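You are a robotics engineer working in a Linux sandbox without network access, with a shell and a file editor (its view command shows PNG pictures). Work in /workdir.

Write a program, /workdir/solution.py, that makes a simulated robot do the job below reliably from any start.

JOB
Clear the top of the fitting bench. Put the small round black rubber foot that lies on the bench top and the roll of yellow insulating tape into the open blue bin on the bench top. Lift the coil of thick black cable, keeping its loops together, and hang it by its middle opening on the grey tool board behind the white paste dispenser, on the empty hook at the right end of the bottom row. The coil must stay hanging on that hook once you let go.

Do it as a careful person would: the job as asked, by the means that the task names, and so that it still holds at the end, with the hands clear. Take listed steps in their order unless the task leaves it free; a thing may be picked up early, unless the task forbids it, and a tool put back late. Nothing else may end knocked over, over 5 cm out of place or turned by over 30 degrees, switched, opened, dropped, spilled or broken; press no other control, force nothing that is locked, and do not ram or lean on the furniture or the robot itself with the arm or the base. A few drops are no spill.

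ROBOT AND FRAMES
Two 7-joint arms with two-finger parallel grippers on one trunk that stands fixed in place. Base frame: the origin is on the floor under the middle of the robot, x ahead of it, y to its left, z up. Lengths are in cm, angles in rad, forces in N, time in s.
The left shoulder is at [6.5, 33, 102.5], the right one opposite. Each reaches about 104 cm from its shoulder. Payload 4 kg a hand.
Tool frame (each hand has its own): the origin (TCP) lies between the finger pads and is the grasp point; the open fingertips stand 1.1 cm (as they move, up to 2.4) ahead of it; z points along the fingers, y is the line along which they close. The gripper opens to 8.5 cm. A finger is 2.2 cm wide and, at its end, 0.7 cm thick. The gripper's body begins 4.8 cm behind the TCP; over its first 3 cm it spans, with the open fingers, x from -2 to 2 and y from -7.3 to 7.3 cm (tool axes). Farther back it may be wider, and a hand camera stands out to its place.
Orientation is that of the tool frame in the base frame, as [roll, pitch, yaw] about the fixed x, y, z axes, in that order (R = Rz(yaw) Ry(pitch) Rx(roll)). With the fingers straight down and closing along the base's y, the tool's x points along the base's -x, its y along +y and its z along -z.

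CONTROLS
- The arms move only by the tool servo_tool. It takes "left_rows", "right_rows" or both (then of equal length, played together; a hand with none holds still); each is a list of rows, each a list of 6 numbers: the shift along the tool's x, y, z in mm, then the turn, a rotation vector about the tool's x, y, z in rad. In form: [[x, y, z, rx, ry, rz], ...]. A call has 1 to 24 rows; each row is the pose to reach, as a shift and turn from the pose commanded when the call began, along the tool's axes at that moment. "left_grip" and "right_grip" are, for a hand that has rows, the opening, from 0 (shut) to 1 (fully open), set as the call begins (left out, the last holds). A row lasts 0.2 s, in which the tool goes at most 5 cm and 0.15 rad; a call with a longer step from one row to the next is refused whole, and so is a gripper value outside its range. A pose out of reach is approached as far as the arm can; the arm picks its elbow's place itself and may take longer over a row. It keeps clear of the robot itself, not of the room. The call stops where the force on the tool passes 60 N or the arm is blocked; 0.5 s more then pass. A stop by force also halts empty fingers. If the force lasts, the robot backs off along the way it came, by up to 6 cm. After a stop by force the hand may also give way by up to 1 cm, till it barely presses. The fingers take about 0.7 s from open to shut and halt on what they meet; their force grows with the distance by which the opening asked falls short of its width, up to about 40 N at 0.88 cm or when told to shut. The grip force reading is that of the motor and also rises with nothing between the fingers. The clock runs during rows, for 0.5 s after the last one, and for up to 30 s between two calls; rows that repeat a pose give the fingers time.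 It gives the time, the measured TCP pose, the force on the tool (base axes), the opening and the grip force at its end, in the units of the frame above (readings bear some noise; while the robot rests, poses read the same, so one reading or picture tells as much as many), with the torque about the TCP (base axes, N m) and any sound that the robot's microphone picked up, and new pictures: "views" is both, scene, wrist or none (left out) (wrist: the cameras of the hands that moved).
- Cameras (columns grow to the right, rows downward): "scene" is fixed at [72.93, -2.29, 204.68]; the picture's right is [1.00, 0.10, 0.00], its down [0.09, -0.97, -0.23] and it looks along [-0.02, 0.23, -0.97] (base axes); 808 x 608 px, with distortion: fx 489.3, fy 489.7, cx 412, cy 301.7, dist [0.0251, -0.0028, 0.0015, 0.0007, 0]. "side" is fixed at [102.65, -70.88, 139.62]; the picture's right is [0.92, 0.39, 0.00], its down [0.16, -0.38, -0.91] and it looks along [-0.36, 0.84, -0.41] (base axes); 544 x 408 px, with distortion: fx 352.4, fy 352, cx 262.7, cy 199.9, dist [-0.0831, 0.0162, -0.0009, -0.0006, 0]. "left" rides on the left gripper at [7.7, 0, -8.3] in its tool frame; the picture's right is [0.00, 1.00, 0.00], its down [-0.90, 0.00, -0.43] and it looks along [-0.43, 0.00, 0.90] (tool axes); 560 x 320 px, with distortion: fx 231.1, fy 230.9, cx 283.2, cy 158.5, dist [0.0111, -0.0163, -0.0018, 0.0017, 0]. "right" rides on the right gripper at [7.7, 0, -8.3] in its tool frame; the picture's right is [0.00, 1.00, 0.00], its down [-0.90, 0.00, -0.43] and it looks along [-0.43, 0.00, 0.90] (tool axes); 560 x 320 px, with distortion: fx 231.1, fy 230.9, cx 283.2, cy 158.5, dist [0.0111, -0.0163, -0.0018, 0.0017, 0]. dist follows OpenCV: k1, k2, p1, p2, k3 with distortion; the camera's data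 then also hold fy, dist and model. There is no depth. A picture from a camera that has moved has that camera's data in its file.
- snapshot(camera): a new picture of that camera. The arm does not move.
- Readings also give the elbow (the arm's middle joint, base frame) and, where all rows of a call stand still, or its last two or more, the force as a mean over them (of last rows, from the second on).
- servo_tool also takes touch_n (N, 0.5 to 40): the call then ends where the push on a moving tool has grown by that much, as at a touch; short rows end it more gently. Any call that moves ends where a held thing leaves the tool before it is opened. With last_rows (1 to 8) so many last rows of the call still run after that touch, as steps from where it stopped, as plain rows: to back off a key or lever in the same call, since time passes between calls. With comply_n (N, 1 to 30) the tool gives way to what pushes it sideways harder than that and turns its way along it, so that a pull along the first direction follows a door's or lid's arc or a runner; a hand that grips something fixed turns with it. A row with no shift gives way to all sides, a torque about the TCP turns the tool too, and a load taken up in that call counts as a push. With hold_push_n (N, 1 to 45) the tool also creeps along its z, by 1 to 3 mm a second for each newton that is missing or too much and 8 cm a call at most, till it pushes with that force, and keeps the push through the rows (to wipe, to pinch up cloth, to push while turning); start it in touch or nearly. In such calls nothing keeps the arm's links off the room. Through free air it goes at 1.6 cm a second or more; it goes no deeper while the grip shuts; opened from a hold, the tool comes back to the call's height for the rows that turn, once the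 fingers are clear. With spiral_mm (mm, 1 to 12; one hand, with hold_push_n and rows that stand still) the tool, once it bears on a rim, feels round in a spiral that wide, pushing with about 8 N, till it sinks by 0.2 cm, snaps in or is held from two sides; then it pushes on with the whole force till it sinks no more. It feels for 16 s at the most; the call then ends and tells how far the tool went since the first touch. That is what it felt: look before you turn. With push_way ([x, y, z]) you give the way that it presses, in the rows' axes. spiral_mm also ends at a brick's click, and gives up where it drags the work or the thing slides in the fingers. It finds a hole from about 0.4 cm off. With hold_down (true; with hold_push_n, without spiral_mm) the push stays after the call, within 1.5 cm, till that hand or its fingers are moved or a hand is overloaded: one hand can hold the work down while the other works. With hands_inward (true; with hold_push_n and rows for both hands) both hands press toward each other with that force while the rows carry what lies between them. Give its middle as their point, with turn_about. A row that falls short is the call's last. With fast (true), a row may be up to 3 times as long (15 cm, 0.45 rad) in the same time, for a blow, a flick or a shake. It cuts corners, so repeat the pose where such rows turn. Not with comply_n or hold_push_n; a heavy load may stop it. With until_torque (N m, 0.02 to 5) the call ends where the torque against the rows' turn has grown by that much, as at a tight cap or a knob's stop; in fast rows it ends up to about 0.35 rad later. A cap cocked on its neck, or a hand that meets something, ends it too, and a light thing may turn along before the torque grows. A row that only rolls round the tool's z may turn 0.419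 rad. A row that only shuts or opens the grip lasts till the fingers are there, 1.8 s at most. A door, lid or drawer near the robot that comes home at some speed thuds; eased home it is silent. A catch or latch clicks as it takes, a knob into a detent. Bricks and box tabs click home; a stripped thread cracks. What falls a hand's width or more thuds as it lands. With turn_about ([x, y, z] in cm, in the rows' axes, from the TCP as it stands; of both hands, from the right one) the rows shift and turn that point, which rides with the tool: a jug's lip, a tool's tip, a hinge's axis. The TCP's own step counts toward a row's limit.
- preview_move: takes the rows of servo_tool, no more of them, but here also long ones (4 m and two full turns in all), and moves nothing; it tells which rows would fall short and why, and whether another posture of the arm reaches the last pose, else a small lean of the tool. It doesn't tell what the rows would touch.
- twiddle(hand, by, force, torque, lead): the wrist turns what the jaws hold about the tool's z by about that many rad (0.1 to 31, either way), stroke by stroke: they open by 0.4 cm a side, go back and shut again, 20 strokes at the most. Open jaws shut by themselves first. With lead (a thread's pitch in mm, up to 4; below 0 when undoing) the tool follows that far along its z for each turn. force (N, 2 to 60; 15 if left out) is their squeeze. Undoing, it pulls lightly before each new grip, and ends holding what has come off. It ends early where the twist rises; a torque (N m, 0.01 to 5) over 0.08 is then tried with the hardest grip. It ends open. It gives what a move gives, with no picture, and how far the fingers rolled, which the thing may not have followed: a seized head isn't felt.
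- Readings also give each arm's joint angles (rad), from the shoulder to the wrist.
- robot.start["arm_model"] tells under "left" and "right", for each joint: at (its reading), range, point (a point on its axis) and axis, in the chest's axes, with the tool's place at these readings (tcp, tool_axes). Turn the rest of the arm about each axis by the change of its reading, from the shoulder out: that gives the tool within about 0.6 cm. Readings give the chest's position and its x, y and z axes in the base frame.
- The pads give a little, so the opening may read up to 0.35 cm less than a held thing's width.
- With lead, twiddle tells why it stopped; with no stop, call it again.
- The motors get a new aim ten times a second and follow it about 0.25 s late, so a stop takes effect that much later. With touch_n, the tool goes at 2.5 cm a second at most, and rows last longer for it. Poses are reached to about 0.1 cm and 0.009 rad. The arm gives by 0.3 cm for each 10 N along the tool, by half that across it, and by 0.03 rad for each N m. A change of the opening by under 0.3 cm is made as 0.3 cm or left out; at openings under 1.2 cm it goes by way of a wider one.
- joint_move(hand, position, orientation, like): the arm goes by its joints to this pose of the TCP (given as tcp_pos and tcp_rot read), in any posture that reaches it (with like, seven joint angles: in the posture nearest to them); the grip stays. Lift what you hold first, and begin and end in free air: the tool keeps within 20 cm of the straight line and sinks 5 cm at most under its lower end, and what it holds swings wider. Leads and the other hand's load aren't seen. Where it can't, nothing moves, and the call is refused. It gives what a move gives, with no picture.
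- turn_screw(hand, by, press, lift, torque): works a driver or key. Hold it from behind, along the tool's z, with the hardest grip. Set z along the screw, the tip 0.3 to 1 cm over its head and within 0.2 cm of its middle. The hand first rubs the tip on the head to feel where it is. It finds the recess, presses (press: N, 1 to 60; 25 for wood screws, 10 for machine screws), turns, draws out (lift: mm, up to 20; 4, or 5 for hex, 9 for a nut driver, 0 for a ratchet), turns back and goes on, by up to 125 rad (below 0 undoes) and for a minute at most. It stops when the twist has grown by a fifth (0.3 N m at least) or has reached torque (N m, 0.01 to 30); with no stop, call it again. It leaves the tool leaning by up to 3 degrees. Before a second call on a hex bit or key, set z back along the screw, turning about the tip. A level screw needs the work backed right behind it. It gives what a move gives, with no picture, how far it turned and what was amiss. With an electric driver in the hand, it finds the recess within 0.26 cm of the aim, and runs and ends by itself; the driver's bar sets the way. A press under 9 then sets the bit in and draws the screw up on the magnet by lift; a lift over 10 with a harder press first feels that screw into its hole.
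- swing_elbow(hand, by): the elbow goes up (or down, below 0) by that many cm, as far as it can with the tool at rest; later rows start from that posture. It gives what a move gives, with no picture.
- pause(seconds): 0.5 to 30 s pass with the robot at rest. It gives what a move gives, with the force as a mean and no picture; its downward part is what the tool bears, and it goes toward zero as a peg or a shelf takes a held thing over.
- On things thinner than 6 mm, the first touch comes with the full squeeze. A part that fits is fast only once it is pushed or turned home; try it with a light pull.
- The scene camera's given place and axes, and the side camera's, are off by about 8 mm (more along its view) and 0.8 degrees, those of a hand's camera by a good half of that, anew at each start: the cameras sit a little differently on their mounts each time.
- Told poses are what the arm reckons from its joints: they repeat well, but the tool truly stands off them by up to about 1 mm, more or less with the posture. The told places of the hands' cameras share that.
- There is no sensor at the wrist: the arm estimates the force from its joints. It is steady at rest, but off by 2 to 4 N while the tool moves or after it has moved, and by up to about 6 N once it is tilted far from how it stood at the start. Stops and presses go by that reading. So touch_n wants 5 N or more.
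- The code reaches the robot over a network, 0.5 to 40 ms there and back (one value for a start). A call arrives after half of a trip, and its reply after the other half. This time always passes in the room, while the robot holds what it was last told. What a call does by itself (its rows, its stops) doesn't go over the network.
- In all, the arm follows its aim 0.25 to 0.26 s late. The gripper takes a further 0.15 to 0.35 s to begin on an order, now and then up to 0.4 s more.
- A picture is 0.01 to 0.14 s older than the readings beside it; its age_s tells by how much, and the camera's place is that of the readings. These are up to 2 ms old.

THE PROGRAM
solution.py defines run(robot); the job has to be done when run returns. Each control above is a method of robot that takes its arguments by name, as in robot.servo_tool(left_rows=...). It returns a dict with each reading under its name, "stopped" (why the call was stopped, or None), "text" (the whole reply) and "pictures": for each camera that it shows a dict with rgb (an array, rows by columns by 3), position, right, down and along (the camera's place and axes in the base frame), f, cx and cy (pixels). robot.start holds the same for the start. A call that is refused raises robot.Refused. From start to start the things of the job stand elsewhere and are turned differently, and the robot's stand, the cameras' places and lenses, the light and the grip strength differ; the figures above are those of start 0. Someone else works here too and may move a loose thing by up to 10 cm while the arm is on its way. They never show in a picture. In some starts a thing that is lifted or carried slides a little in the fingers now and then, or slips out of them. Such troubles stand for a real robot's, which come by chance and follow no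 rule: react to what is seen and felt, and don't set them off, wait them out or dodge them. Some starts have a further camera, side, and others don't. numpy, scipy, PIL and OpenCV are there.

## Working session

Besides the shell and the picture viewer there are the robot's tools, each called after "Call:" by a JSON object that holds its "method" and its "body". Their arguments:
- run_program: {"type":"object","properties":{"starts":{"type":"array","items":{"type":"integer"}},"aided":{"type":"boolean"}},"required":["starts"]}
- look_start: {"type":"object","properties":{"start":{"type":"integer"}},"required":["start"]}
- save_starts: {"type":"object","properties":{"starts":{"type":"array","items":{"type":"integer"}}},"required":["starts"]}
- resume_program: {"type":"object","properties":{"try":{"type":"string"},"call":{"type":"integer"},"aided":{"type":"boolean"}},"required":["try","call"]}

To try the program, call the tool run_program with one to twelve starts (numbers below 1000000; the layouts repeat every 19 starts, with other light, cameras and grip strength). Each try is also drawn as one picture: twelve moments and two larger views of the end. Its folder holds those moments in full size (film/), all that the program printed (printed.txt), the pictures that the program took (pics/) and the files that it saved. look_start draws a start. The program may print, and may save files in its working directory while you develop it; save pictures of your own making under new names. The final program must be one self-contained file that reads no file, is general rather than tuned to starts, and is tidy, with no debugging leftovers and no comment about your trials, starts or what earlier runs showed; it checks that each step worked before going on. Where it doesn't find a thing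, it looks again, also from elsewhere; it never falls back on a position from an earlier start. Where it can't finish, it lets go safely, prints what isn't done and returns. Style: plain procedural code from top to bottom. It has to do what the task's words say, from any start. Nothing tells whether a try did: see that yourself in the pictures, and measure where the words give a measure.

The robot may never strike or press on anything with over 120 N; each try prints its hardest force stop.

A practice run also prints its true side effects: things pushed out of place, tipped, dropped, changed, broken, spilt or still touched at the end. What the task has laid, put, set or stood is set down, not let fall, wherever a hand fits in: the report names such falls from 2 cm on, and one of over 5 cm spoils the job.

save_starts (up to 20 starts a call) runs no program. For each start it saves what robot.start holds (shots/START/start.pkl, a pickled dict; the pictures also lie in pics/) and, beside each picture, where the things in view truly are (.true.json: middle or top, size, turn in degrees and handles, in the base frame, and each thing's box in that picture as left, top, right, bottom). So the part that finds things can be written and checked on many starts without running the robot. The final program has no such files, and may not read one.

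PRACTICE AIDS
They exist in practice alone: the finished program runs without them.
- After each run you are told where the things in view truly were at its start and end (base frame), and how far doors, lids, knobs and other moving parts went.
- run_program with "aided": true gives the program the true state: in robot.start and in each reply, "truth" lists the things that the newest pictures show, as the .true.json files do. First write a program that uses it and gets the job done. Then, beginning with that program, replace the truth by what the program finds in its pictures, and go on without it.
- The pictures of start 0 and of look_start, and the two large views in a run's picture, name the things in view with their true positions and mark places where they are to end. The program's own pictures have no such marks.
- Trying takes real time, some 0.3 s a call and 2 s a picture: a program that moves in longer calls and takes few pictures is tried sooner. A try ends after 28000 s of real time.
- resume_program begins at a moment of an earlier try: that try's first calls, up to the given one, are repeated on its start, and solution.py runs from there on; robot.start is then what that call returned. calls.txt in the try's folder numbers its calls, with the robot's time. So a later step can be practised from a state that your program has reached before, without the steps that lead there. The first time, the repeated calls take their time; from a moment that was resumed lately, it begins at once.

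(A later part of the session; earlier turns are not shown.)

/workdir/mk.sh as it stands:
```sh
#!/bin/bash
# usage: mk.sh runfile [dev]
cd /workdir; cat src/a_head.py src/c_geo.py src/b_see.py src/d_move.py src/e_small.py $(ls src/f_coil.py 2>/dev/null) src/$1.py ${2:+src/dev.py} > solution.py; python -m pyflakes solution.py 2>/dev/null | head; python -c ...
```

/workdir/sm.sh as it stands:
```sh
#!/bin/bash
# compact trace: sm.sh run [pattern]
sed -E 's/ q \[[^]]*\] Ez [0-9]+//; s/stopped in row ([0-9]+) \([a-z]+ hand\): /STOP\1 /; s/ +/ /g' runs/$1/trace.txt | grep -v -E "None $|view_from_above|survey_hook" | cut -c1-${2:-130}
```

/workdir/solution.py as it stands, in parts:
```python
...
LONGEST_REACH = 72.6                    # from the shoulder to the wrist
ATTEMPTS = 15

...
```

```bash
cd /workdir && ./sm.sh 037_start45 150 | sed -n 1,75p
```

```text
2 0 set_frame/set_frame l [ 2.6 37.5 124.7] z [-0. 0. -1.] F [0. 0. 0.] w 8.51 g0 
2 0 set_frame/set_frame r [ 50.2 2.7 112.9] z [ 0. -0. -1.] F [0. 0. 0.] w 8.51 g0 
 find foot pic 5 [46.2 48.3 78.8] s0.45 yaw 0 err [ 1.6 -2.1 0. ]
 find tape pic 5 [36.7 53.4 79.7] s0.97 yaw 0 err [ 1.7 -2. 0.8]
 find coil pic 5 [ 3.7 55.9 80. ] s0.70 yaw 80 err [ 1.3 -2.2 -1.2]
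 find bin pic 5 [69.9 59.3 86.4] s0.79 yaw -2 err [ 0.9 -1.9 3.6]
3 11 park/swing l [-10. 45.4 122. ] z [ 0. 0.18 -0.98] F [-0.6 0.2 1. ] w 8.51 g0 
 find bin pic 9 [68.3 60.8 86.4] s0.78 yaw 0 err [-0.7 -0.4 3.6]
 plan_drop pos [64.3 61.1 82.4] lean 35 room 0.9 z [ 0. 0.57 -0.82]
 find foot pic 10 [44.8 50.2 78.8] s0.75 yaw 0 err [ 0.1 -0.2 0. ]
 plan_pinch z [ 0.1 0.56 -0.82]
8 21 pick_small/swing r [44.6 49.5 96.8] z [ 0.1 0.57 -0.82] F [ 2.4 -3.8 -0.6] w 8.51 g0 
9 25 pick_small/move r [44.7 49.5 88.8] z [ 0.1 0.56 -0.82] F [ 2.2 -3. 1.7] w 5.53 g0 
 find foot pic 11 [44.8 50. 78.8] s0.84 yaw 0 err [ 0.1 -0.4 0. ]
11 28 pick_small/move r [44.6 49.3 83.8] z [ 0.1 0.56 -0.82] F [ 2.1 -1.2 1.2] w 5.53 g0 
 find foot pic 12 [44.7 50. 78.8] s0.84 yaw 0 err [ 0. -0.4 0. ]
13 30 pick_small/move r [44.6 49.4 80.9] z [ 0.1 0.57 -0.82] F [ 1.3 -1.3 1.5] w 5.53 g0 
 find foot pic 13 [44.6 50.1 78.8] s0.62 yaw 0 err [-0. -0.3 0. ]
15 32 pick_small/set_opening r [44.6 49.4 80.9] z [ 0.1 0.57 -0.82] F [ 1.1 -1.6 2.7] w 2.89 g39 
16 33 pick_small/carry r [44.6 49.4 82.4] z [ 0.1 0.57 -0.82] F [ 2.1 -1.6 -1. ] w 2.89 g39 
 true foot [44.6 50.4 80.2] tilt 0 yaw 47.0 
17 35 drop_in_bin/carry r [44.6 53.3 92. ] z [ 0.1 0.57 -0.82] F [ 3.2 -2.1 -0.2] w 2.89 g38 
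 true foot [44.6 54.4 89.8] tilt 0 yaw 47.0 
 plan_drop pos [64.3 61.1 82.4] lean 35 room 0.9 z [ 0. 0.57 -0.82]
18 38 drop_in_bin/carry r [64.3 58.7 93.4] z [ 0. 0.57 -0.82] F [ 1.6 -2.2 -0.2] w 2.89 g39 
 true foot [64.2 59.7 91.3] tilt 0 yaw 57.0 
 find bin pic 14 [68.1 61.5 86.4] s0.79 yaw -4 err [-0.9 0.2 3.6]
20 42 drop_in_bin/carry r [64.3 60.6 86.4] z [-0. 0.57 -0.82] F [ 2.5 -2.2 0.7] w 2.89 g39 
 true foot [64.3 61.6 84.3] tilt 0 yaw 57.0 
21 43 drop_in_bin/carry r [64.4 61. 83.9] z [-0. 0.57 -0.82] F [ 3.3 -1.7 1. ] w 2.89 g39 
 true foot [64.3 62.1 81.9] tilt 0 yaw 57.0 
22 46 drop_in_bin/feel r [64.4 61. 82.7] z [-0. 0.57 -0.82] F [ 2.2 -1.2 3.1] w 2.89 g39 STOP13 the force on the tool changed by as much as
 true foot [64.3 62.1 80.6] tilt 0 yaw 57.0 
23 48 drop_in_bin/set_opening r [64.4 61. 82.5] z [-0. 0.57 -0.82] F [ 1.9 -1.8 1.1] w 3.91 g0 
 true foot [64.1 61.9 80.7] tilt 5 yaw 57.0 
 true bin [68.8 61.2 82.9] tilt 5 yaw 45.0 
24 50 drop_in_bin/move r [64.3 60.7 86.3] z [-0. 0.57 -0.82] F [ 1.1 -0.8 -1.5] w 3.91 g0 
25 51 drop_in_bin/move r [64.3 58.1 94.3] z [-0. 0.57 -0.82] F [ 1.8 -1.9 1.6] w 3.91 g0 
26 52 withdraw/drive r [64.3 58.1 98. ] z [-0. 0.57 -0.82] F [ 2.8 -3.3 -1. ] w 3.91 g0 
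 find bin pic 15 [68.1 61. 86.4] s0.77 yaw -2 err [-0.7 -0.1 3.5]
 find foot pic 15 [64.2 62.1 80.4] s0.87 yaw 0 err [ 0.1 0.2 -0.3]
 find bin pic 16 [68.1 61. 86.4] s0.78 yaw -2 err [-0.7 -0.1 3.5]
 find foot pic 16 [64.2 62.1 80.4] s0.87 yaw 0 err [ 0.1 0.2 -0.3]
 plan_drop pos [69.8 62.9 82. ] lean 41 room 0.7 z [ 0.35 0.56 -0.75]
 find tape pic 17 [35.1 55.3 79.7] s0.97 yaw 0 err [ 0.1 -0.1 0.8]
 plan_pinch z [ 0.11 0.65 -0.75]
33 62 pick_small/swing r [35. 54.6 96.4] z [ 0.11 0.65 -0.76] F [ 0.9 -3.3 0.5] w 8.51 g0 
34 66 pick_small/move r [35. 54.7 88.3] z [ 0.12 0.64 -0.76] F [ 2.7 -2.5 0.7] w 8.51 g0 
 find tape pic 18 [35.2 55. 79.7] s0.98 yaw 0 err [ 0.2 -0.4 0.8]
36 68 pick_small/move r [35.2 54.2 83.3] z [ 0.12 0.65 -0.75] F [ 1.6 -1.3 2.7] w 8.51 g0 
 find tape pic 19 [35.2 55. 79.7] s0.97 yaw 0 err [ 0.2 -0.4 0.8]
38 70 pick_small/move r [35.1 54.4 80.4] z [ 0.11 0.65 -0.76] F [3. 0.1 1.4] w 8.51 g0 
 find tape pic 20 [35.2 55. 79.7] s0.95 yaw 0 err [ 0.2 -0.4 0.8]
40 72 pick_small/set_opening r [35.1 54.4 80.5] z [ 0.11 0.65 -0.76] F [3.1 0.1 1.4] w 6.12 g39 
41 74 pick_small/carry r [35.1 54.3 82. ] z [ 0.11 0.65 -0.76] F [ 2.3 -1.5 -1.4] w 6.12 g38 
 true tape [35.1 55.4 80.5] tilt 0 yaw 45.0 
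42 75 drop_in_bin/carry r [35.2 54.4 91.9] z [ 0.11 0.65 -0.76] F [ 1.5 -3. -0.7] w 6.12 g38 
 true tape [35.1 55.4 90.4] tilt 0 yaw 45.0 
 plan_drop pos [69.8 62.9 82. ] lean 41 room 0.7 z [ 0.35 0.56 -0.75]
43 79 drop_in_bin/carry r [69.8 60.3 92.9] z [ 0.35 0.56 -0.75] F [ 3.6 -2.1 0. ] w 6.12 g38 
 true tape [70.2 61.2 91.4] tilt 1 yaw 22.0 
 find bin pic 21 [67.9 61.4 86.4] s0.87 yaw -2 err [-0.9 0.2 3.5]
45 83 drop_in_bin/carry r [69.8 62.4 85.9] z [ 0.35 0.56 -0.75] F [ 1.8 -1.9 2.3] w 6.12 g39 
 true tape [70.2 63.3 84.4] tilt 0 yaw 23.0 
46 85 drop_in_bin/carry r [69.9 62.9 83.7] z [ 0.35 0.56 -0.75] F [ 3. -1.5 0.9] w 6.12 g39 
 true tape [70.3 63.8 82.2] tilt 0 yaw 23.0 
47 88 drop_in_bin/feel r [69.8 62.9 82.1] z [ 0.35 0.55 -0.76] F [ 3.5 -2.3 3.7] w 6.12 g39 STOP15 the force on the tool changed by as much as
 true foot [64.1 61.5 80.6] tilt 4 yaw 57.0 
 true tape [70.2 63.7 80.6] tilt 0 yaw 23.0 
 true bin [68.7 60.7 82.8] tilt 4 yaw 45.0 
48 90 drop_in_bin/set_opening r [69.8 62.9 82. ] z [ 0.35 0.56 -0.75] F [ 1.8 -1.6 0. ] w 7.2 g0 
 true foot [64. 61.2 80.7] tilt 5 yaw 57.0 
 true tape [70.1 63.4 80.4] tilt 5 yaw 23.0 
 true bin [68.7 60.2 82.9] tilt 5 yaw 45.0 
49 92 drop_in_bin/move r [69.8 62.7 86. ] z [ 0.35 0.56 -0.75] F [ 2.5 -1. -1.6] w 7.2 g0 
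```

```bash
cd /workdir && for f in $(grep -l "slipped" runs/*/trace.txt); do echo "== $f"; grep -B6 "slipped" $f | sed -E 's/ q \[[^]]*\] Ez [0-9]+//; s/stopped in row ([0-9]+) \([a-z]+ hand\): /STOP\1 /; s/ +/ /g; s/ z \[[^]]*\] F \[[^]]*\]//' | grep -v -E "find|plan_|bundle" | cut -c1-130; done | tail -90
```

```text
87 159 pick_coil/set_opening l [16. 64.8 81. ] w 5.6 
88 161 pick_coil/set_opening l [16. 64.7 81. ] w 4.64 
89 165 pick_coil/carry l [16.1 64.7 90. ] w 0.0 STOP10 the held thing left the tool; the commanded 
 true coil [ 7. 65.2 81.2] tilt 0 yaw 130.0
coil: it has slipped out of the fingers
== runs/029_start27/trace.txt
77 158 hook_coil/carry l [ 12.8 51.3 101.1] w 5.16 
 true coil [10.6 62.1 96.8] tilt 18 yaw 64.0
78 161 hook_coil/carry l [ 10.1 73.9 105.6] w 5.16 
 true coil [ 10.8 85.8 105.3] tilt 6 yaw 48.0
79 163 hook_coil/carry l [ 10.4 79.2 106.7] w 0.32 stopped (left hand): the held thing left the tool; the commanded pose is no
 true coil [ 9.1 88.3 81.3] tilt 1 yaw 46.0
coil: it has slipped out of the fingers
--
106 215 pick_coil/set_opening l [ 7.5 78.3 81.7] w 4.36 
107 220 pick_coil/carry l [ 7.3 78.3 91.6] w 4.88 
 true coil [ 9.3 88.5 85.9] tilt 24 yaw 44.0
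grip at -0 w 4.36
108 221 hook_coil/carry l [ 8.3 73.5 93.5] w 2.36 STOP3 the held thing left the tool; the commanded p
 true coil [ 9.2 84.3 81.5] tilt 1 yaw 45.0
coil: it has slipped out of the fingers
--
133 270 pick_coil/set_opening l [ 7.7 74.7 81.5] w 4.52 
134 275 pick_coil/carry l [ 7.7 74.7 91.5] w 5.04 
 true coil [ 9.4 84.8 86. ] tilt 24 yaw 43.0
grip at -0 w 4.52
135 276 hook_coil/carry l [ 9. 68.9 93.9] w 1.08 STOP4 the held thing left the tool; the commanded p
 true coil [ 9.3 79.4 81.5] tilt 2 yaw 47.0
coil: it has slipped out of the fingers
--
149 302 pick_coil/set_opening l [ 8.3 69.8 81.1] w 4.6 
150 308 pick_coil/carry l [ 8.3 69.7 91.2] w 4.56 
 true coil [ 9.3 80.2 91.7] tilt 2 yaw 46.0
grip at 0 w 4.60
151 310 hook_coil/carry l [12.1 55. 99.5] w 3.08 STOP10 the held thing left the tool; the commanded 
 true coil [12.2 63.1 81.5] tilt 2 yaw 65.0
coil: it has slipped out of the fingers
--
 true coil [11.5 64.2 91.5] tilt 2 yaw 66.0
grip at 0 w 4.64
170 350 hook_coil/carry l [ 12.8 51.4 101.2] w 4.68 
 true coil [ 11.1 61.5 103.4] tilt 10 yaw 59.0
171 352 hook_coil/carry l [ 11.2 65.4 104.2] w 1.36 STOP8 the held thing left the tool; the commanded p
 true coil [ 5.1 66.7 89.5] tilt 54 yaw 82.0
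coil: it has slipped out of the fingers
== runs/029_start28/trace.txt
 true coil [-1.8 60.9 91.3] tilt 2 yaw -26.0
grip at -0 w 4.44
77 155 hook_coil/carry l [ 12.2 52.5 101.2] w 4.48 
 true coil [ 8.5 62.6 102.3] tilt 8 yaw -121.0
78 157 hook_coil/carry l [ 11. 63. 103.5] w 3.2 STOP7 the held thing left the tool; the commanded p
 true coil [13.7 67.6 81.7] tilt 3 yaw -133.0
coil: it has slipped out of the fingers
--
 true coil [ 9.7 85.7 106.4] tilt 14 yaw -139.0
98 203 hook_coil/carry l [ 6.4 90.2 111. ] w 4.32 
 true coil [ 8.1 101.3 114.3] tilt 26 yaw -148.0
 inhand far [ 0.2 -16.3 14.9] roll -16.5
100 207 hook_coil/carry l [ 5.2 94.3 111.8] w 0.0 STOP8 the held thing left the tool; the commanded p
 true coil [ 7.8 106.8 95.4] tilt 80 yaw 177.0
coil: it has slipped out of the fingers
== runs/029_start31/trace.txt
73 141 pick_coil/set_opening l [16.1 61.6 81.1] w 4.64 
74 143 pick_coil/set_opening l [15.8 61.6 81. ] w 5.61 
75 145 pick_coil/set_opening l [16. 61.6 81.1] w 4.64 
76 148 pick_coil/carry l [16. 61.7 88.4] w 2.08 STOP9 the held thing left the tool; the commanded p
 true coil [ 5.2 60.4 81.2] tilt 0 yaw 141.0
coil: it has slipped out of the fingers
== runs/037_start50/trace.txt
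15 35 pick_small/set_opening r [22. 57.9 80.8] w 2.88 g33 
16 36 pick_small/carry r [22. 57.9 82.3] w 2.88 g33 
 true foot [21.6 58.7 80.3] tilt 1 yaw 146.0 
17 38 drop_in_bin/carry r [21.9 57.9 88.7] w 0.0 g24 STOP4 the held thing left the tool; the commanded 
 true foot [21.4 58.9 78.8] tilt 0 yaw 149.0 
foot: it has slipped out of the fingers
--
 true foot [21.2 58.8 80.2] tilt 0 yaw 150.0 
34 68 drop_in_bin/carry r [21.6 58. 92.1] w 2.92 g33 
 true foot [21.2 58.7 90.1] tilt 0 yaw 150.0 
35 69 drop_in_bin/carry r [29.7 58.5 92.3] w 0.0 g26 STOP4 the held thing left the tool; the commanded 
 true foot [24.1 59. 78.8] tilt 0 yaw 156.0 
foot: it has slipped out of the fingers
== runs/037_start51/trace.txt
73 139 pick_coil/set_opening l [11.5 63.3 80.6] w 3.68 g32 
 true coil [ 0.9 63.5 81.2] tilt 0 yaw -42.0 tool [ 0.2 -10.5 -0.1]
74 142 pick_coil/set_opening l [11.5 63.3 80.6] w 4.64 g0 
75 144 pick_coil/set_opening l [11.5 63.3 80.6] w 3.56 g33 
76 146 pick_coil/carry l [11.2 63.4 86.2] w 0.72 g2 STOP7 the held thing left the tool; the commanded p
 true coil [ 1.2 64.3 81.2] tilt 0 yaw -47.0 tool [ 0.9 -9.6 5.7]
coil: it has slipped out of the fingers
```

```bash
cd /workdir && for f in $(grep -l "slipped" runs/*/trace.txt); do echo -n "$f: "; grep -B3 "slipped out of the fingers$" $f | grep "held thing\|w 0.0" | sed -E 's/^([0-9]+) ([0-9]+) ([a-z_\/]+) [lr] (\[[^]]*\]).*/\3\4/; s/ +/ /g' | tr '\n' ';'; echo; done; ls runs | wc -l; ls runs/*/trace.txt | wc -l
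```

```text
runs/027_start26/trace.txt: pick_coil/carry[ 7.3 49.5 88.6];pick_coil/carry[ 7.7 48.7 84.9];
runs/029_start21/trace.txt: drop_in_bin/carry[39.3 54.5 92. ];pick_coil/carry[ 6.8 51. 86.8];
runs/029_start23/trace.txt: pick_coil/carry[16.1 64.7 90. ];
runs/029_start27/trace.txt: hook_coil/carry[ 10.4 79.2 106.7];hook_coil/carry[ 8.3 73.5 93.5];hook_coil/carry[ 9. 68.9 93.9];hook_coil/carry[12.1 55. 99.5];hook_coil/carry[ 11.2 65.4 104.2];
runs/029_start28/trace.txt: hook_coil/carry[ 11. 63. 103.5];hook_coil/carry[ 5.2 94.3 111.8];
runs/029_start31/trace.txt: pick_coil/carry[16. 61.7 88.4];
runs/037_start50/trace.txt: drop_in_bin/carry[21.9 57.9 88.7];drop_in_bin/carry[29.7 58.5 92.3];
runs/037_start51/trace.txt: pick_coil/carry[11.2 63.4 86.2];
78
49
```

View /workdir/runs/037_start55/film.png

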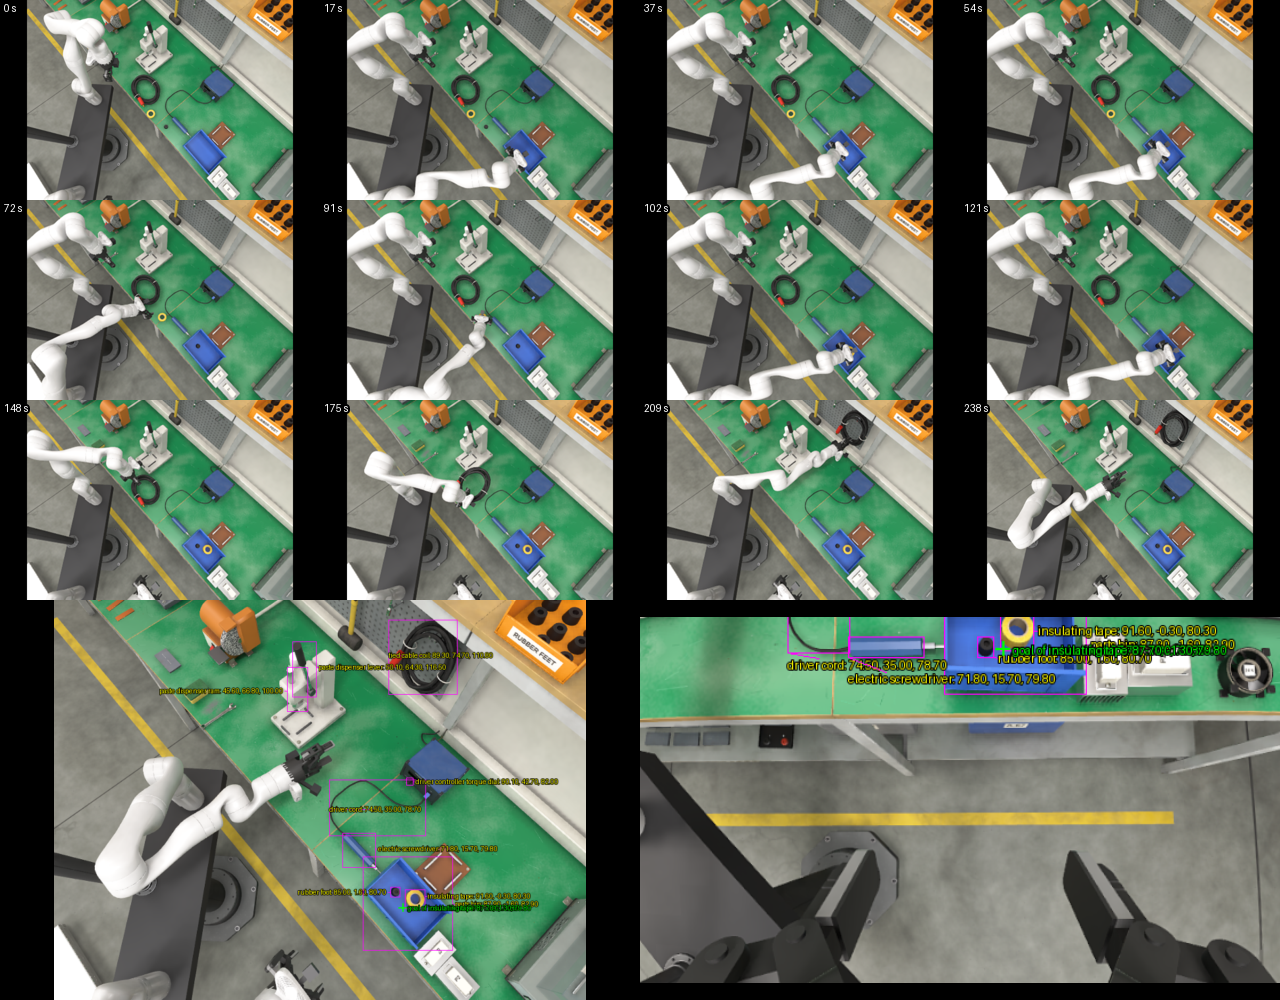

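```bash
cd /workdir && sed -i '/print("   fit"/d' src/f_coil.py && ./mk.sh z_main && awk 'length>120' solution.py; grep -n "print(" solution.py; wc -l solution.py; python smoke.py 8 | tail -2; cp solution.py sol_v1.py
```

```text
635:            print(f"{name}: {setback}")
680:            print(f"hook: {setback}")
835:            print(f"coil: {setback}")
857:        print("Not done: the bench is not in view, and nothing has been moved.")
874:    print("Not done: " + "; ".join(undone) if undone else "The foot and the tape lie in the bin, and the coil hangs.")
874 solution.py
Not done: the bin is nowhere to be seen; the bin is nowhere to be seen; the hook is not to be seen
calls 34
```

Call:
{"method": "run_program", "body": {"starts": [40,41,42,43,46,47,49,52,56,57,58,63]}}

```text
start 40: the program ran to its end; ended at 225 s after 100 calls; force stops 0; side effects: none; picture: runs/038_start40/film.png
truly, at the start (base frame, cm): rubber foot middle [64.1, 8.2, 78.8], turned 151.0 degrees; parts bin middle [88.6, -2.0, 82.8], turned 45.0 degrees; insulating tape middle [58.5, 22.3, 78.9], turned -13.0 degrees; tied cable coil middle [43.2, 40.3, 81.2], turned 43.0 degrees; bottom right middle tool board hook top [91.1, 77.8, 117.7], turned -45.0 degrees; paste dispenser lever middle [50.1, 64.3, 116.5], turned to -0.0 degrees (shut 0.0, open 70.0); paste dispenser ram middle [45.6, 66.8, 100.0], slid to -0.0 (shut 0.0, open 6.0)
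truly, at the end (base frame, cm): rubber foot middle [84.6, 0.9, 80.7], turned 160.0 degrees; parts bin middle [88.4, -2.1, 82.9], turned 45.0 degrees; insulating tape middle [90.1, -0.5, 80.4], turned -47.0 degrees; tied cable coil middle [88.8, 76.2, 110.3], turned 44.0 degrees; bottom right middle tool board hook top [91.1, 77.8, 117.7], turned -45.0 degrees; paste dispenser lever middle [50.1, 64.3, 116.5], turned to -0.0 degrees (shut 0.0, open 70.0); paste dispenser ram middle [45.6, 66.8, 100.0], slid to -0.0 (shut 0.0, open 6.0); driver cord middle [74.6, 34.9, 78.6]; electric screwdriver middle [72.0, 15.5, 79.8], turned -45.0 degrees; driver controller torque dial middle [90.1, 42.7, 82.0], turned to 0.0 degrees (shut 0.0, open 240.0)
truly, parts that move: paste dispenser lever turns from 0 (shut) to 70 (open) degrees: -0 at the start, -0 to -0 on the way, -0 at the end; paste dispenser ram slides from 0 (shut) to 60 (open) mm: -0 at the start, -0 to -0 on the way, -0 at the end; screwdriver bit turns from 0 (shut) to 360 (open) degrees: 0 at the start, 0 to 0.1 on the way, 0.1 at the end; driver controller power switch turns from 0 (shut) to 60 (open) degrees: -0 at the start, -0 to -0 on the way, -0 at the end; driver controller torque dial turns from 0 (shut) to 240 (open) degrees: 0 at the start, 0 to 0 on the way, 0 at the end
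The foot and the tape lie in the bin, and the coil hangs.

start 41: the program ran to its end; ended at 216 s after 100 calls; force stops 0; side effects: none; picture: runs/038_start41/film.png
truly, at the start (base frame, cm): rubber foot middle [61.9, 11.5, 78.8], turned -33.0 degrees; parts bin middle [88.6, -2.0, 82.8], turned 45.0 degrees; insulating tape middle [57.7, 18.2, 78.9], turned 86.0 degrees; tied cable coil middle [46.3, 41.2, 81.2], turned -129.0 degrees; bottom right middle tool board hook top [91.1, 77.8, 117.7], turned -45.0 degrees; paste dispenser lever middle [50.1, 64.3, 116.5], turned to -0.0 degrees (shut 0.0, open 70.0); paste dispenser ram middle [45.6, 66.8, 100.0], slid to -0.0 (shut 0.0, open 6.0)
truly, at the end (base frame, cm): rubber foot middle [84.8, 1.6, 80.7], turned -55.0 degrees; parts bin middle [88.2, -1.6, 82.9], turned 44.0 degrees; insulating tape middle [91.4, 1.2, 80.4], turned 135.0 degrees; tied cable coil middle [89.4, 75.3, 110.3], turned -137.0 degrees; bottom right middle tool board hook top [91.1, 77.8, 117.7], turned -45.0 degrees; paste dispenser lever middle [50.1, 64.3, 116.5], turned to -0.0 degrees (shut 0.0, open 70.0); paste dispenser ram middle [45.6, 66.8, 100.0], slid to -0.0 (shut 0.0, open 6.0); driver cord middle [74.5, 35.0, 78.7]; electric screwdriver middle [71.8, 15.8, 79.8], turned -45.0 degrees
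truly, parts that move: paste dispenser lever turns from 0 (shut) to 70 (open) degrees: -0 at the start, -0 to -0 on the way, -0 at the end; paste dispenser ram slides from 0 (shut) to 60 (open) mm: -0 at the start, -0 to -0 on the way, -0 at the end; screwdriver bit turns from 0 (shut) to 360 (open) degrees: 0 at the start, 0 to 1.1 on the way, 1.1 at the end; driver controller power switch turns from 0 (shut) to 60 (open) degrees: -0 at the start, -0 to -0 on the way, -0 at the end; driver controller torque dial turns from 0 (shut) to 240 (open) degrees: 0 at the start, 0 to 0 on the way, 0 at the end
The foot and the tape lie in the bin, and the coil hangs.

start 42: the program ran to its end; ended at 230 s after 113 calls; force stops 0; side effects: none; picture: runs/038_start42/film.png
truly, at the start (base frame, cm): rubber foot middle [60.5, 13.1, 78.8], turned 49.0 degrees; parts bin middle [88.6, -2.0, 82.8], turned 45.0 degrees; insulating tape middle [55.7, 19.7, 78.9], turned 171.0 degrees; tied cable coil middle [50.1, 43.3, 81.2], turned 127.0 degrees; bottom right middle tool board hook top [91.1, 77.8, 117.7], turned -45.0 degrees; paste dispenser lever middle [50.1, 64.3, 116.5], turned to -0.0 degrees (shut 0.0, open 70.0); paste dispenser ram middle [45.6, 66.8, 100.0], slid to -0.0 (shut 0.0, open 6.0)
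truly, at the end (base frame, cm): rubber foot middle [84.9, 2.3, 80.8], turned 50.0 degrees; parts bin middle [88.1, -1.6, 82.9], turned 45.0 degrees; insulating tape middle [90.8, 0.8, 80.4], turned 109.0 degrees; tied cable coil middle [89.7, 75.2, 110.3], turned 44.0 degrees; bottom right middle tool board hook top [91.1, 77.8, 117.7], turned -45.0 degrees; paste dispenser lever middle [50.1, 64.3, 116.5], turned to -0.0 degrees (shut 0.0, open 70.0); paste dispenser ram middle [45.6, 66.8, 100.0], slid to -0.0 (shut 0.0, open 6.0); driver cord middle [74.6, 34.9, 78.7]; electric screwdriver middle [72.1, 15.6, 79.8], turned -45.0 degrees; driver controller torque dial middle [90.1, 42.7, 82.0], turned to 0.0 degrees (shut 0.0, open 240.0)
truly, parts that move: paste dispenser lever turns from 0 (shut) to 70 (open) degrees: -0 at the start, -0 to -0 on the way, -0 at the end; paste dispenser ram slides from 0 (shut) to 60 (open) mm: -0 at the start, -0 to -0 on the way, -0 at the end; screwdriver bit turns from 0 (shut) to 360 (open) degrees: 0 at the start, 0 to 0.3 on the way, 0.3 at the end; driver controller torque dial turns from 0 (shut) to 240 (open) degrees: 0 at the start, 0 to 0 on the way, 0 at the end; driver controller power switch turns from 0 (shut) to 60 (open) degrees: -0 at the start, -0 to -0 on the way, -0 at the end
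foot: the foot is no longer where it was
The foot and the tape lie in the bin, and the coil hangs.

start 43: the program ran to its end; ended at 243 s after 112 calls; force stops 0; side effects: none; picture: runs/038_start43/film.png
truly, at the start (base frame, cm): rubber foot middle [57.8, 19.3, 78.8], turned -123.0 degrees; parts bin middle [88.6, -2.0, 82.8], turned 45.0 degrees; insulating tape middle [50.4, 24.8, 78.9], turned -42.0 degrees; tied cable coil middle [44.1, 42.7, 81.2], turned 135.0 degrees; bottom right middle tool board hook top [91.1, 77.8, 117.7], turned -45.0 degrees; paste dispenser lever middle [50.1, 64.3, 116.5], turned to -0.0 degrees (shut 0.0, open 70.0); paste dispenser ram middle [45.6, 66.8, 100.0], slid to -0.0 (shut 0.0, open 6.0)
truly, at the end (base frame, cm): rubber foot middle [85.3, 0.7, 80.7], turned -151.0 degrees; parts bin middle [88.1, -1.7, 82.9], turned 45.0 degrees; insulating tape middle [92.1, -0.9, 80.2], turned -71.0 degrees; tied cable coil middle [89.4, 75.0, 110.4], turned 28.0 degrees; bottom right middle tool board hook top [91.1, 77.8, 117.7], turned -45.0 degrees; paste dispenser lever middle [50.1, 64.3, 116.5], turned to -0.0 degrees (shut 0.0, open 70.0); paste dispenser ram middle [45.6, 66.8, 100.0], slid to -0.0 (shut 0.0, open 6.0); driver cord middle [74.6, 34.9, 78.7]; electric screwdriver middle [72.0, 15.6, 79.8], turned -45.0 degrees; driver controller torque dial middle [90.1, 42.7, 82.0], turned to 0.0 degrees (shut 0.0, open 240.0)
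truly, parts that move: paste dispenser lever turns from 0 (shut) to 70 (open) degrees: -0 at the start, -0 to -0 on the way, -0 at the end; paste dispenser ram slides from 0 (shut) to 60 (open) mm: -0 at the start, -0 to -0 on the way, -0 at the end; screwdriver bit turns from 0 (shut) to 360 (open) degrees: 0 at the start, -0.2 to 0.1 on the way, -0.1 at the end; driver controller torque dial turns from 0 (shut) to 240 (open) degrees: 0 at the start, 0 to 0 on the way, 0 at the end; driver controller power switch turns from 0 (shut) to 60 (open) degrees: -0 at the start, -0 to -0 on the way, -0 at the end; cooling fan rotor turns from 0 (shut) to 360 (open) degrees: 0 at the start, 0 to 0 on the way, 0 at the end
tape: the tape is no longer where it was
The foot and the tape lie in the bin, and the coil hangs.

start 46: the program ran to its end; ended at 216 s after 100 calls; force stops 0; side effects: none; picture: runs/038_start46/film.png
truly, at the start (base frame, cm): rubber foot middle [65.4, 7.4, 78.8], turned -113.0 degrees; parts bin middle [88.6, -2.0, 82.8], turned 45.0 degrees; insulating tape middle [54.0, 23.3, 78.9], turned 126.0 degrees; tied cable coil middle [43.0, 43.9, 81.2], turned 107.0 degrees; bottom right middle tool board hook top [91.1, 77.8, 117.7], turned -45.0 degrees; paste dispenser lever middle [50.1, 64.3, 116.5], turned to -0.0 degrees (shut 0.0, open 70.0); paste dispenser ram middle [45.6, 66.8, 100.0], slid to -0.0 (shut 0.0, open 6.0)
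truly, at the end (base frame, cm): rubber foot middle [86.0, 2.0, 80.7], turned -95.0 degrees; parts bin middle [88.3, -2.0, 82.8], turned 45.0 degrees; insulating tape middle [92.1, -1.4, 80.2], turned 116.0 degrees; tied cable coil middle [89.5, 75.2, 110.3], turned 42.0 degrees; bottom right middle tool board hook top [91.1, 77.8, 117.7], turned -45.0 degrees; paste dispenser lever middle [50.1, 64.3, 116.5], turned to -0.0 degrees (shut 0.0, open 70.0); paste dispenser ram middle [45.6, 66.8, 100.0], slid to -0.0 (shut 0.0, open 6.0); driver cord middle [74.6, 35.0, 78.7]; electric screwdriver middle [72.1, 15.7, 79.8], turned -46.0 degrees; driver controller torque dial middle [90.1, 42.7, 82.0], turned to 0.0 degrees (shut 0.0, open 240.0)
truly, parts that move: paste dispenser lever turns from 0 (shut) to 70 (open) degrees: -0 at the start, -0 to -0 on the way, -0 at the end; paste dispenser ram slides from 0 (shut) to 60 (open) mm: -0 at the start, -0 to -0 on the way, -0 at the end; screwdriver bit turns from 0 (shut) to 360 (open) degrees: 0 at the start, 0 to 2.9 on the way, 2.9 at the end; driver controller power switch turns from 0 (shut) to 60 (open) degrees: -0 at the start, -0 to -0 on the way, -0 at the end; driver controller torque dial turns from 0 (shut) to 240 (open) degrees: 0 at the start, 0 to 0 on the way, 0 at the end; cooling fan rotor turns from 0 (shut) to 360 (open) degrees: 0 at the start, 0 to 0 on the way, 0 at the end
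The foot and the tape lie in the bin, and the coil hangs.

start 47: the program ran to its end; ended at 285 s after 134 calls; force stops 0; side effects: none; picture: runs/038_start47/film.png
truly, at the start (base frame, cm): rubber foot middle [68.3, 4.4, 78.8], turned -51.0 degrees; parts bin middle [88.6, -2.0, 82.8], turned 45.0 degrees; insulating tape middle [54.0, 23.1, 78.9], turned -31.0 degrees; tied cable coil middle [42.6, 43.7, 81.2], turned -27.0 degrees; bottom right middle tool board hook top [91.1, 77.8, 117.7], turned -45.0 degrees; paste dispenser lever middle [50.1, 64.3, 116.5], turned to -0.0 degrees (shut 0.0, open 70.0); paste dispenser ram middle [45.6, 66.8, 100.0], slid to -0.0 (shut 0.0, open 6.0)
truly, at the end (base frame, cm): rubber foot middle [84.7, 0.7, 80.7], turned -42.0 degrees; parts bin middle [88.2, -2.4, 82.9], turned 42.0 degrees; insulating tape middle [90.4, -0.9, 80.4], turned -37.0 degrees; tied cable coil middle [89.6, 74.9, 110.7], turned -121.0 degrees; bottom right middle tool board hook top [91.1, 77.8, 117.7], turned -45.0 degrees; paste dispenser lever middle [50.1, 64.3, 116.5], turned to -0.0 degrees (shut 0.0, open 70.0); paste dispenser ram middle [45.6, 66.8, 100.0], slid to -0.0 (shut 0.0, open 6.0); driver cord middle [74.5, 34.4, 78.7]; electric screwdriver middle [72.3, 15.0, 79.8], turned -44.0 degrees
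truly, parts that move: paste dispenser lever turns from 0 (shut) to 70 (open) degrees: -0 at the start, -0 to -0 on the way, -0 at the end; paste dispenser ram slides from 0 (shut) to 60 (open) mm: -0 at the start, -0 to -0 on the way, -0 at the end; screwdriver bit turns from 0 (shut) to 360 (open) degrees: 0 at the start, 0 to 0.1 on the way, 0.1 at the end; driver controller power switch turns from 0 (shut) to 60 (open) degrees: -0 at the start, -0 to -0 on the way, -0 at the end; driver controller torque dial turns from 0 (shut) to 240 (open) degrees: 0 at the start, 0 to 0 on the way, 0 at the end
coil: it has slipped out of the fingers
coil: it has slipped out of the fingers
The foot and the tape lie in the bin, and the coil hangs.

start 49: the program ran to its end; ended at 328 s after 168 calls; force stops 0; side effects: none; picture: runs/038_start49/film.png
truly, at the start (base frame, cm): rubber foot middle [62.4, 11.7, 78.8], turned 32.0 degrees; parts bin middle [88.6, -2.0, 82.8], turned 45.0 degrees; insulating tape middle [59.0, 22.3, 78.9], turned 136.0 degrees; tied cable coil middle [44.1, 42.7, 81.2], turned 135.0 degrees; bottom right middle tool board hook top [91.1, 77.8, 117.7], turned -45.0 degrees; paste dispenser lever middle [50.1, 64.3, 116.5], turned to -0.0 degrees (shut 0.0, open 70.0); paste dispenser ram middle [45.6, 66.8, 100.0], slid to -0.0 (shut 0.0, open 6.0)
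truly, at the end (base frame, cm): rubber foot middle [84.4, 1.2, 80.7], turned 35.0 degrees; parts bin middle [87.9, -2.1, 82.9], turned 44.0 degrees; insulating tape middle [89.8, -0.6, 80.4], turned 134.0 degrees; tied cable coil middle [37.6, 45.4, 81.2], turned 137.0 degrees; bottom right middle tool board hook top [91.1, 77.8, 117.7], turned -45.0 degrees; paste dispenser ram middle [45.6, 66.8, 100.0], slid to -0.0 (shut 0.0, open 6.0); paste dispenser lever middle [50.1, 64.3, 116.5], turned to -0.0 degrees (shut 0.0, open 70.0); driver cord middle [74.6, 35.0, 78.6]; electric screwdriver middle [71.9, 15.7, 79.8], turned -46.0 degrees
truly, parts that move: paste dispenser lever turns from 0 (shut) to 70 (open) degrees: -0 at the start, -0 to -0 on the way, -0 at the end; paste dispenser ram slides from 0 (shut) to 60 (open) mm: -0 at the start, -0 to -0 on the way, -0 at the end; screwdriver bit turns from 0 (shut) to 360 (open) degrees: 0 at the start, 0 to 0.5 on the way, 0.4 at the end; driver controller power switch turns from 0 (shut) to 60 (open) degrees: -0 at the start, -0 to -0 on the way, -0 at the end; driver controller torque dial turns from 0 (shut) to 240 (open) degrees: 0 at the start, 0 to 0 on the way, 0 at the end
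coil: it is no longer where it was
coil: it is no longer where it was
coil: it is no longer where it was
coil: it is no longer where it was
coil: it is no longer where it was
coil: it is no longer where it was
coil: it is no longer where it was
coil: it is no longer where it was
coil: it is no longer where it was
coil: it is no longer where it was
coil: it is no longer where it was
coil: it is no longer where it was
coil: it is no longer where it was
coil: it is no longer where it was
coil: it is no longer where it was
Not done: the coil would not hang on the hook

start 52: the program ran to its end; ended at 214 s after 100 calls; force stops 0; side effects: none; picture: runs/038_start52/film.png
truly, at the start (base frame, cm): rubber foot middle [73.8, -1.8, 78.8], turned 97.0 degrees; parts bin middle [95.6, -9.0, 82.8], turned 45.0 degrees; insulating tape middle [61.4, 19.0, 78.9], turned 101.0 degrees; tied cable coil middle [51.1, 35.6, 81.2], turned 135.0 degrees; bottom right middle tool board hook top [98.2, 70.7, 117.7], turned -45.0 degrees; paste dispenser lever middle [57.2, 57.2, 116.5], turned to -0.0 degrees (shut 0.0, open 70.0); paste dispenser ram middle [52.7, 59.8, 100.0], slid to -0.0 (shut 0.0, open 6.0)
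truly, at the end (base frame, cm): rubber foot middle [92.4, -5.7, 80.7], turned 114.0 degrees; parts bin middle [95.1, -9.3, 82.9], turned 44.0 degrees; insulating tape middle [98.1, -8.2, 80.3], turned 18.0 degrees; tied cable coil middle [96.6, 67.4, 110.8], turned 31.0 degrees; bottom right middle tool board hook top [98.2, 70.7, 117.7], turned -45.0 degrees; paste dispenser lever middle [57.2, 57.2, 116.5], turned to -0.0 degrees (shut 0.0, open 70.0); paste dispenser ram middle [52.7, 59.8, 100.0], slid to -0.0 (shut 0.0, open 6.0); driver cord middle [81.7, 27.9, 78.7]; electric screwdriver middle [79.3, 8.6, 79.8], turned -47.0 degrees; driver controller torque dial middle [97.1, 35.6, 82.0], turned to 0.0 degrees (shut 0.0, open 240.0)
truly, parts that move: paste dispenser lever turns from 0 (shut) to 70 (open) degrees: -0 at the start, -0 to -0 on the way, -0 at the end; paste dispenser ram slides from 0 (shut) to 60 (open) mm: -0 at the start, -0 to -0 on the way, -0 at the end; screwdriver bit turns from 0 (shut) to 360 (open) degrees: 0 at the start, 0 to 0 on the way, -0 at the end; driver controller power switch turns from 0 (shut) to 60 (open) degrees: -0 at the start, -0 to -0 on the way, -0 at the end; driver controller torque dial turns from 0 (shut) to 240 (open) degrees: 0 at the start, 0 to 0 on the way, 0 at the end
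The foot and the tape lie in the bin, and the coil hangs.

start 56: the program ran to its end; ended at 237 s after 114 calls; force stops 0; side effects: none; picture: runs/038_start56/film.png
truly, at the start (base frame, cm): rubber foot middle [60.3, 14.8, 78.8], turned 60.0 degrees; parts bin middle [88.6, -2.0, 82.8], turned 45.0 degrees; insulating tape middle [52.0, 23.7, 78.9], turned 45.0 degrees; tied cable coil middle [44.3, 43.0, 81.2], turned 40.0 degrees; bottom right middle tool board hook top [91.1, 77.8, 117.7], turned -45.0 degrees; paste dispenser lever middle [50.1, 64.3, 116.5], turned to -0.0 degrees (shut 0.0, open 70.0); paste dispenser ram middle [45.6, 66.8, 100.0], slid to -0.0 (shut 0.0, open 6.0)
truly, at the end (base frame, cm): rubber foot middle [84.5, 2.1, 80.8], turned 61.0 degrees; parts bin middle [87.7, -2.1, 82.8], turned 42.0 degrees; insulating tape middle [89.5, 0.0, 80.5], turned 35.0 degrees; tied cable coil middle [89.6, 75.2, 110.3], turned 41.0 degrees; bottom right middle tool board hook top [91.1, 77.8, 117.7], turned -45.0 degrees; paste dispenser lever middle [50.1, 64.3, 116.5], turned to -0.0 degrees (shut 0.0, open 70.0); paste dispenser ram middle [45.6, 66.8, 100.0], slid to 0.0 (shut 0.0, open 6.0); driver cord middle [74.5, 35.1, 78.6]; electric screwdriver middle [71.8, 15.9, 79.8], turned -45.0 degrees; driver controller torque dial middle [90.1, 42.7, 82.0], turned to 0.0 degrees (shut 0.0, open 240.0)
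truly, parts that move: paste dispenser lever turns from 0 (shut) to 70 (open) degrees: -0 at the start, -0 to -0 on the way, -0 at the end; paste dispenser ram slides from 0 (shut) to 60 (open) mm: -0 at the start, -0 to -0 on the way, 0 at the end; screwdriver bit turns from 0 (shut) to 360 (open) degrees: 0 at the start, 0 to 0.2 on the way, 0.1 at the end; driver controller torque dial turns from 0 (shut) to 240 (open) degrees: 0 at the start, 0 to 0 on the way, 0 at the end; driver controller power switch turns from 0 (shut) to 60 (open) degrees: -0 at the start, -0 to -0 on the way, -0 at the end
foot: the foot is no longer where it was
The foot and the tape lie in the bin, and the coil hangs.

start 57: the program ran to its end; ended at 538 s after 241 calls; force stops 0; side effects: none; picture: runs/038_start57/film.png
truly, at the start (base frame, cm): rubber foot middle [62.9, 13.0, 78.8], turned 26.0 degrees; parts bin middle [95.6, -9.1, 82.8], turned 45.0 degrees; insulating tape middle [70.1, 4.3, 78.9], turned 135.0 degrees; tied cable coil middle [51.2, 35.6, 81.2], turned 135.0 degrees; bottom right middle tool board hook top [98.2, 70.7, 117.7], turned -45.0 degrees; paste dispenser lever middle [57.2, 57.2, 116.5], turned to -0.0 degrees (shut 0.0, open 70.0)
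truly, at the end (base frame, cm): rubber foot middle [92.3, -5.4, 80.7], turned -31.0 degrees; parts bin middle [94.9, -9.4, 82.9], turned 42.0 degrees; insulating tape middle [98.2, -7.9, 80.3], turned 102.0 degrees; tied cable coil middle [96.9, 68.2, 110.2], turned 33.0 degrees; bottom right middle tool board hook top [98.2, 70.7, 117.7], turned -45.0 degrees; paste dispenser lever middle [57.2, 57.2, 116.5], turned to -0.0 degrees (shut 0.0, open 70.0); paste dispenser ram middle [52.7, 59.8, 100.0], slid to -0.0 (shut 0.0, open 6.0); driver cord middle [81.7, 27.8, 78.6]; electric screwdriver middle [79.1, 8.4, 79.8], turned -45.0 degrees; driver controller torque dial middle [97.1, 35.6, 82.0], turned to 0.0 degrees (shut 0.0, open 240.0)
truly, parts that move: paste dispenser lever turns from 0 (shut) to 70 (open) degrees: -0 at the start, -0 to -0 on the way, -0 at the end; paste dispenser ram slides from 0 (shut) to 60 (open) mm: -0 at the start, -0 to -0 on the way, -0 at the end; screwdriver bit turns from 0 (shut) to 360 (open) degrees: 0 at the start, 0 to 0.1 on the way, 0.1 at the end; driver controller torque dial turns from 0 (shut) to 240 (open) degrees: 0 at the start, 0 to 0 on the way, 0 at the end; driver controller power switch turns from 0 (shut) to 60 (open) degrees: -0 at the start, -0 to -0 on the way, -0 at the end
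foot: the foot is no longer where it was
coil: it is no longer where it was
coil: it is no longer where it was
coil: it is no longer where it was
coil: it is no longer where it was
coil: the left hand did not get where it should: stopped in row 2 (left hand): the arm was blocked; the commanded pose is now the measured one
coil: the left hand did not get where it should: stopped in row 2 (left hand): the arm was blocked; the commanded pose is now the measured one
coil: the left hand did not get where it should: stopped in row 2 (left hand): the arm was blocked; the commanded pose is now the measured one
The foot and the tape lie in the bin, and the coil hangs.

start 58: the program ran to its end; ended at 660 s after 362 calls; force stops 0; side effects: none; picture: runs/038_start58/film.png
truly, at the start (base frame, cm): rubber foot middle [72.8, 4.9, 78.8], turned -70.0 degrees; parts bin middle [88.6, -2.0, 82.8], turned 45.0 degrees; insulating tape middle [52.0, 23.7, 78.9], turned 45.0 degrees; tied cable coil middle [39.7, 45.8, 81.2], turned -55.0 degrees; bottom right middle tool board hook top [91.1, 77.8, 117.7], turned -45.0 degrees; paste dispenser lever middle [50.1, 64.3, 116.5], turned to -0.0 degrees (shut 0.0, open 70.0); paste dispenser ram middle [45.6, 66.8, 100.0], slid to -0.0 (shut 0.0, open 6.0)
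truly, at the end (base frame, cm): rubber foot middle [86.2, 2.8, 80.7], turned -2.0 degrees; parts bin middle [88.8, -1.6, 82.8], turned 47.0 degrees; insulating tape middle [46.8, 30.8, 78.9], turned 42.0 degrees; tied cable coil middle [39.7, 45.8, 81.2], turned -55.0 degrees; bottom right middle tool board hook top [91.1, 77.8, 117.7], turned -45.0 degrees; paste dispenser ram middle [45.6, 66.8, 100.0], slid to -0.0 (shut 0.0, open 6.0); paste dispenser lever middle [50.1, 64.3, 116.5], turned to -0.0 degrees (shut 0.0, open 70.0); driver cord middle [74.6, 34.9, 78.7]; electric screwdriver middle [72.0, 15.6, 79.8], turned -44.0 degrees
truly, parts that move: paste dispenser lever turns from 0 (shut) to 70 (open) degrees: -0 at the start, -0 to -0 on the way, -0 at the end; paste dispenser ram slides from 0 (shut) to 60 (open) mm: -0 at the start, -0 to -0 on the way, -0 at the end; screwdriver bit turns from 0 (shut) to 360 (open) degrees: 0 at the start, 0 to 0.8 on the way, 0.8 at the end; driver controller power switch turns from 0 (shut) to 60 (open) degrees: -0 at the start, -0 to -0 on the way, -0 at the end; driver controller torque dial turns from 0 (shut) to 240 (open) degrees: 0 at the start, 0 to 0 on the way, 0 at the end
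 hand did not get where it should: stopped in row 4 (right hand): the force on the tool changed by as much as was asked; the commanded pose now lies on the row's line, as far along as the tool got
tape: the right hand did not get where it should: stopped in row 4 (right hand): the force on the tool changed by as much as was asked; the commanded pose now lies on the row's line, as far along as the tool got
tape: the right hand did not get where it should: stopped in row 4 (right hand): the force on the tool changed by as much as was asked; the commanded pose now lies on the row's line, as far along as the tool got
tape: the right hand did not get where it should: stopped in row 4 (right hand): the force on the tool changed by as much as was asked; the commanded pose now lies on the row's line, as far along as the tool got
tape: the right hand did not get where it should: stopped in row 4 (right hand): the force on the tool changed by as much as was asked; the commanded pose now lies on the row's line, as far along as the tool got
tape: the right hand did not get where it should: stopped in row 4 (right hand): the force on the tool changed by as much as was asked; the commanded pose now lies on the row's line, as far along as the tool got
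tape: the right hand did not get where it should: stopped in row 4 (right hand): the force on the tool changed by as much as was asked; the commanded pose now lies on the row's line, as far along as the tool got
tape: the right hand did not get where it should: stopped in row 4 (right hand): the force on the tool changed by as much as was asked; the commanded pose now lies on the row's line, as far along as the tool got
tape: the right hand did not get where it should: stopped in row 4 (right hand): the force on the tool changed by as much as was asked; the commanded pose now lies on the row's line, as far along as the tool got
coil: it is no longer where it was
coil: it is no longer where it was
coil: it is no longer where it was
coil: it is no longer where it was
coil: it is no longer where it was
coil: it is no longer where it was
coil: it is no longer where it was
coil: it is no longer where it was
coil: it is no longer where it was
coil: it is no longer where it was
coil: it is no longer where it was
coil: it is no longer where it was
coil: it is no longer where it was
coil: it is no longer where it was
coil: it is no longer where it was
Not done: the tape would not go into the bin; the coil would not hang on the hook

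start 63: the program ran to its end; ended at 218 s after 100 calls; force stops 0; side effects: none; picture: runs/038_start63/film.png
truly, at the start (base frame, cm): rubber foot middle [56.4, 16.1, 78.8], turned -93.0 degrees; parts bin middle [85.0, 1.6, 82.8], turned 45.0 degrees; insulating tape middle [50.3, 29.2, 78.9], turned 50.0 degrees; tied cable coil middle [59.1, 56.9, 81.2], turned -140.0 degrees; bottom right middle tool board hook top [87.6, 81.3, 117.7], turned -45.0 degrees; paste dispenser lever middle [46.6, 67.8, 116.5], turned to -0.0 degrees (shut 0.0, open 70.0); paste dispenser ram middle [42.1, 70.4, 100.0], slid to -0.0 (shut 0.0, open 6.0)
truly, at the end (base frame, cm): rubber foot middle [81.5, 6.4, 80.8], turned -75.0 degrees; parts bin middle [84.6, 2.0, 82.9], turned 46.0 degrees; insulating tape middle [86.4, 3.9, 80.4], turned 38.0 degrees; tied cable coil middle [85.9, 78.9, 110.3], turned -136.0 degrees; bottom right middle tool board hook top [87.6, 81.3, 117.7], turned -45.0 degrees; paste dispenser lever middle [46.6, 67.8, 116.5], turned to -0.0 degrees (shut 0.0, open 70.0); paste dispenser ram middle [42.1, 70.4, 100.0], slid to -0.0 (shut 0.0, open 6.0); driver cord middle [71.0, 38.6, 78.7]; electric screwdriver middle [68.3, 19.4, 79.8], turned -45.0 degrees; driver controller torque dial middle [86.5, 46.2, 82.0], turned to 0.0 degrees (shut 0.0, open 240.0)
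truly, parts that move: paste dispenser lever turns from 0 (shut) to 70 (open) degrees: -0 at the start, -0 to -0 on the way, -0 at the end; paste dispenser ram slides from 0 (shut) to 60 (open) mm: -0 at the start, -0 to -0 on the way, -0 at the end; screwdriver bit turns from 0 (shut) to 360 (open) degrees: 0 at the start, 0 to 0.2 on the way, 0.1 at the end; driver controller torque dial turns from 0 (shut) to 240 (open) degrees: 0 at the start, 0 to 0 on the way, 0 at the end; driver controller power switch turns from 0 (shut) to 60 (open) degrees: -0 at the start, -0 to -0 on the way, -0 at the end
The foot and the tape lie in the bin, and the coil hangs.
```

```bash
cd /workdir && ./mk.sh z_main dev; rm -f trace.txt; sed -i 's/^ATTEMPTS = 15/ATTEMPTS = 8/' solution.py; cut -c1-100 runs/038_start58/printed.txt | uniq -c | head
```

```text
      1 tape: the tape is no longer where it was
     14 tape: the right hand did not get where it should: stopped in row 4 (right hand): the force on the to
     15 coil: it is no longer where it was
      1 Not done: the tape would not go into the bin; the coil would not hang on the hook
```

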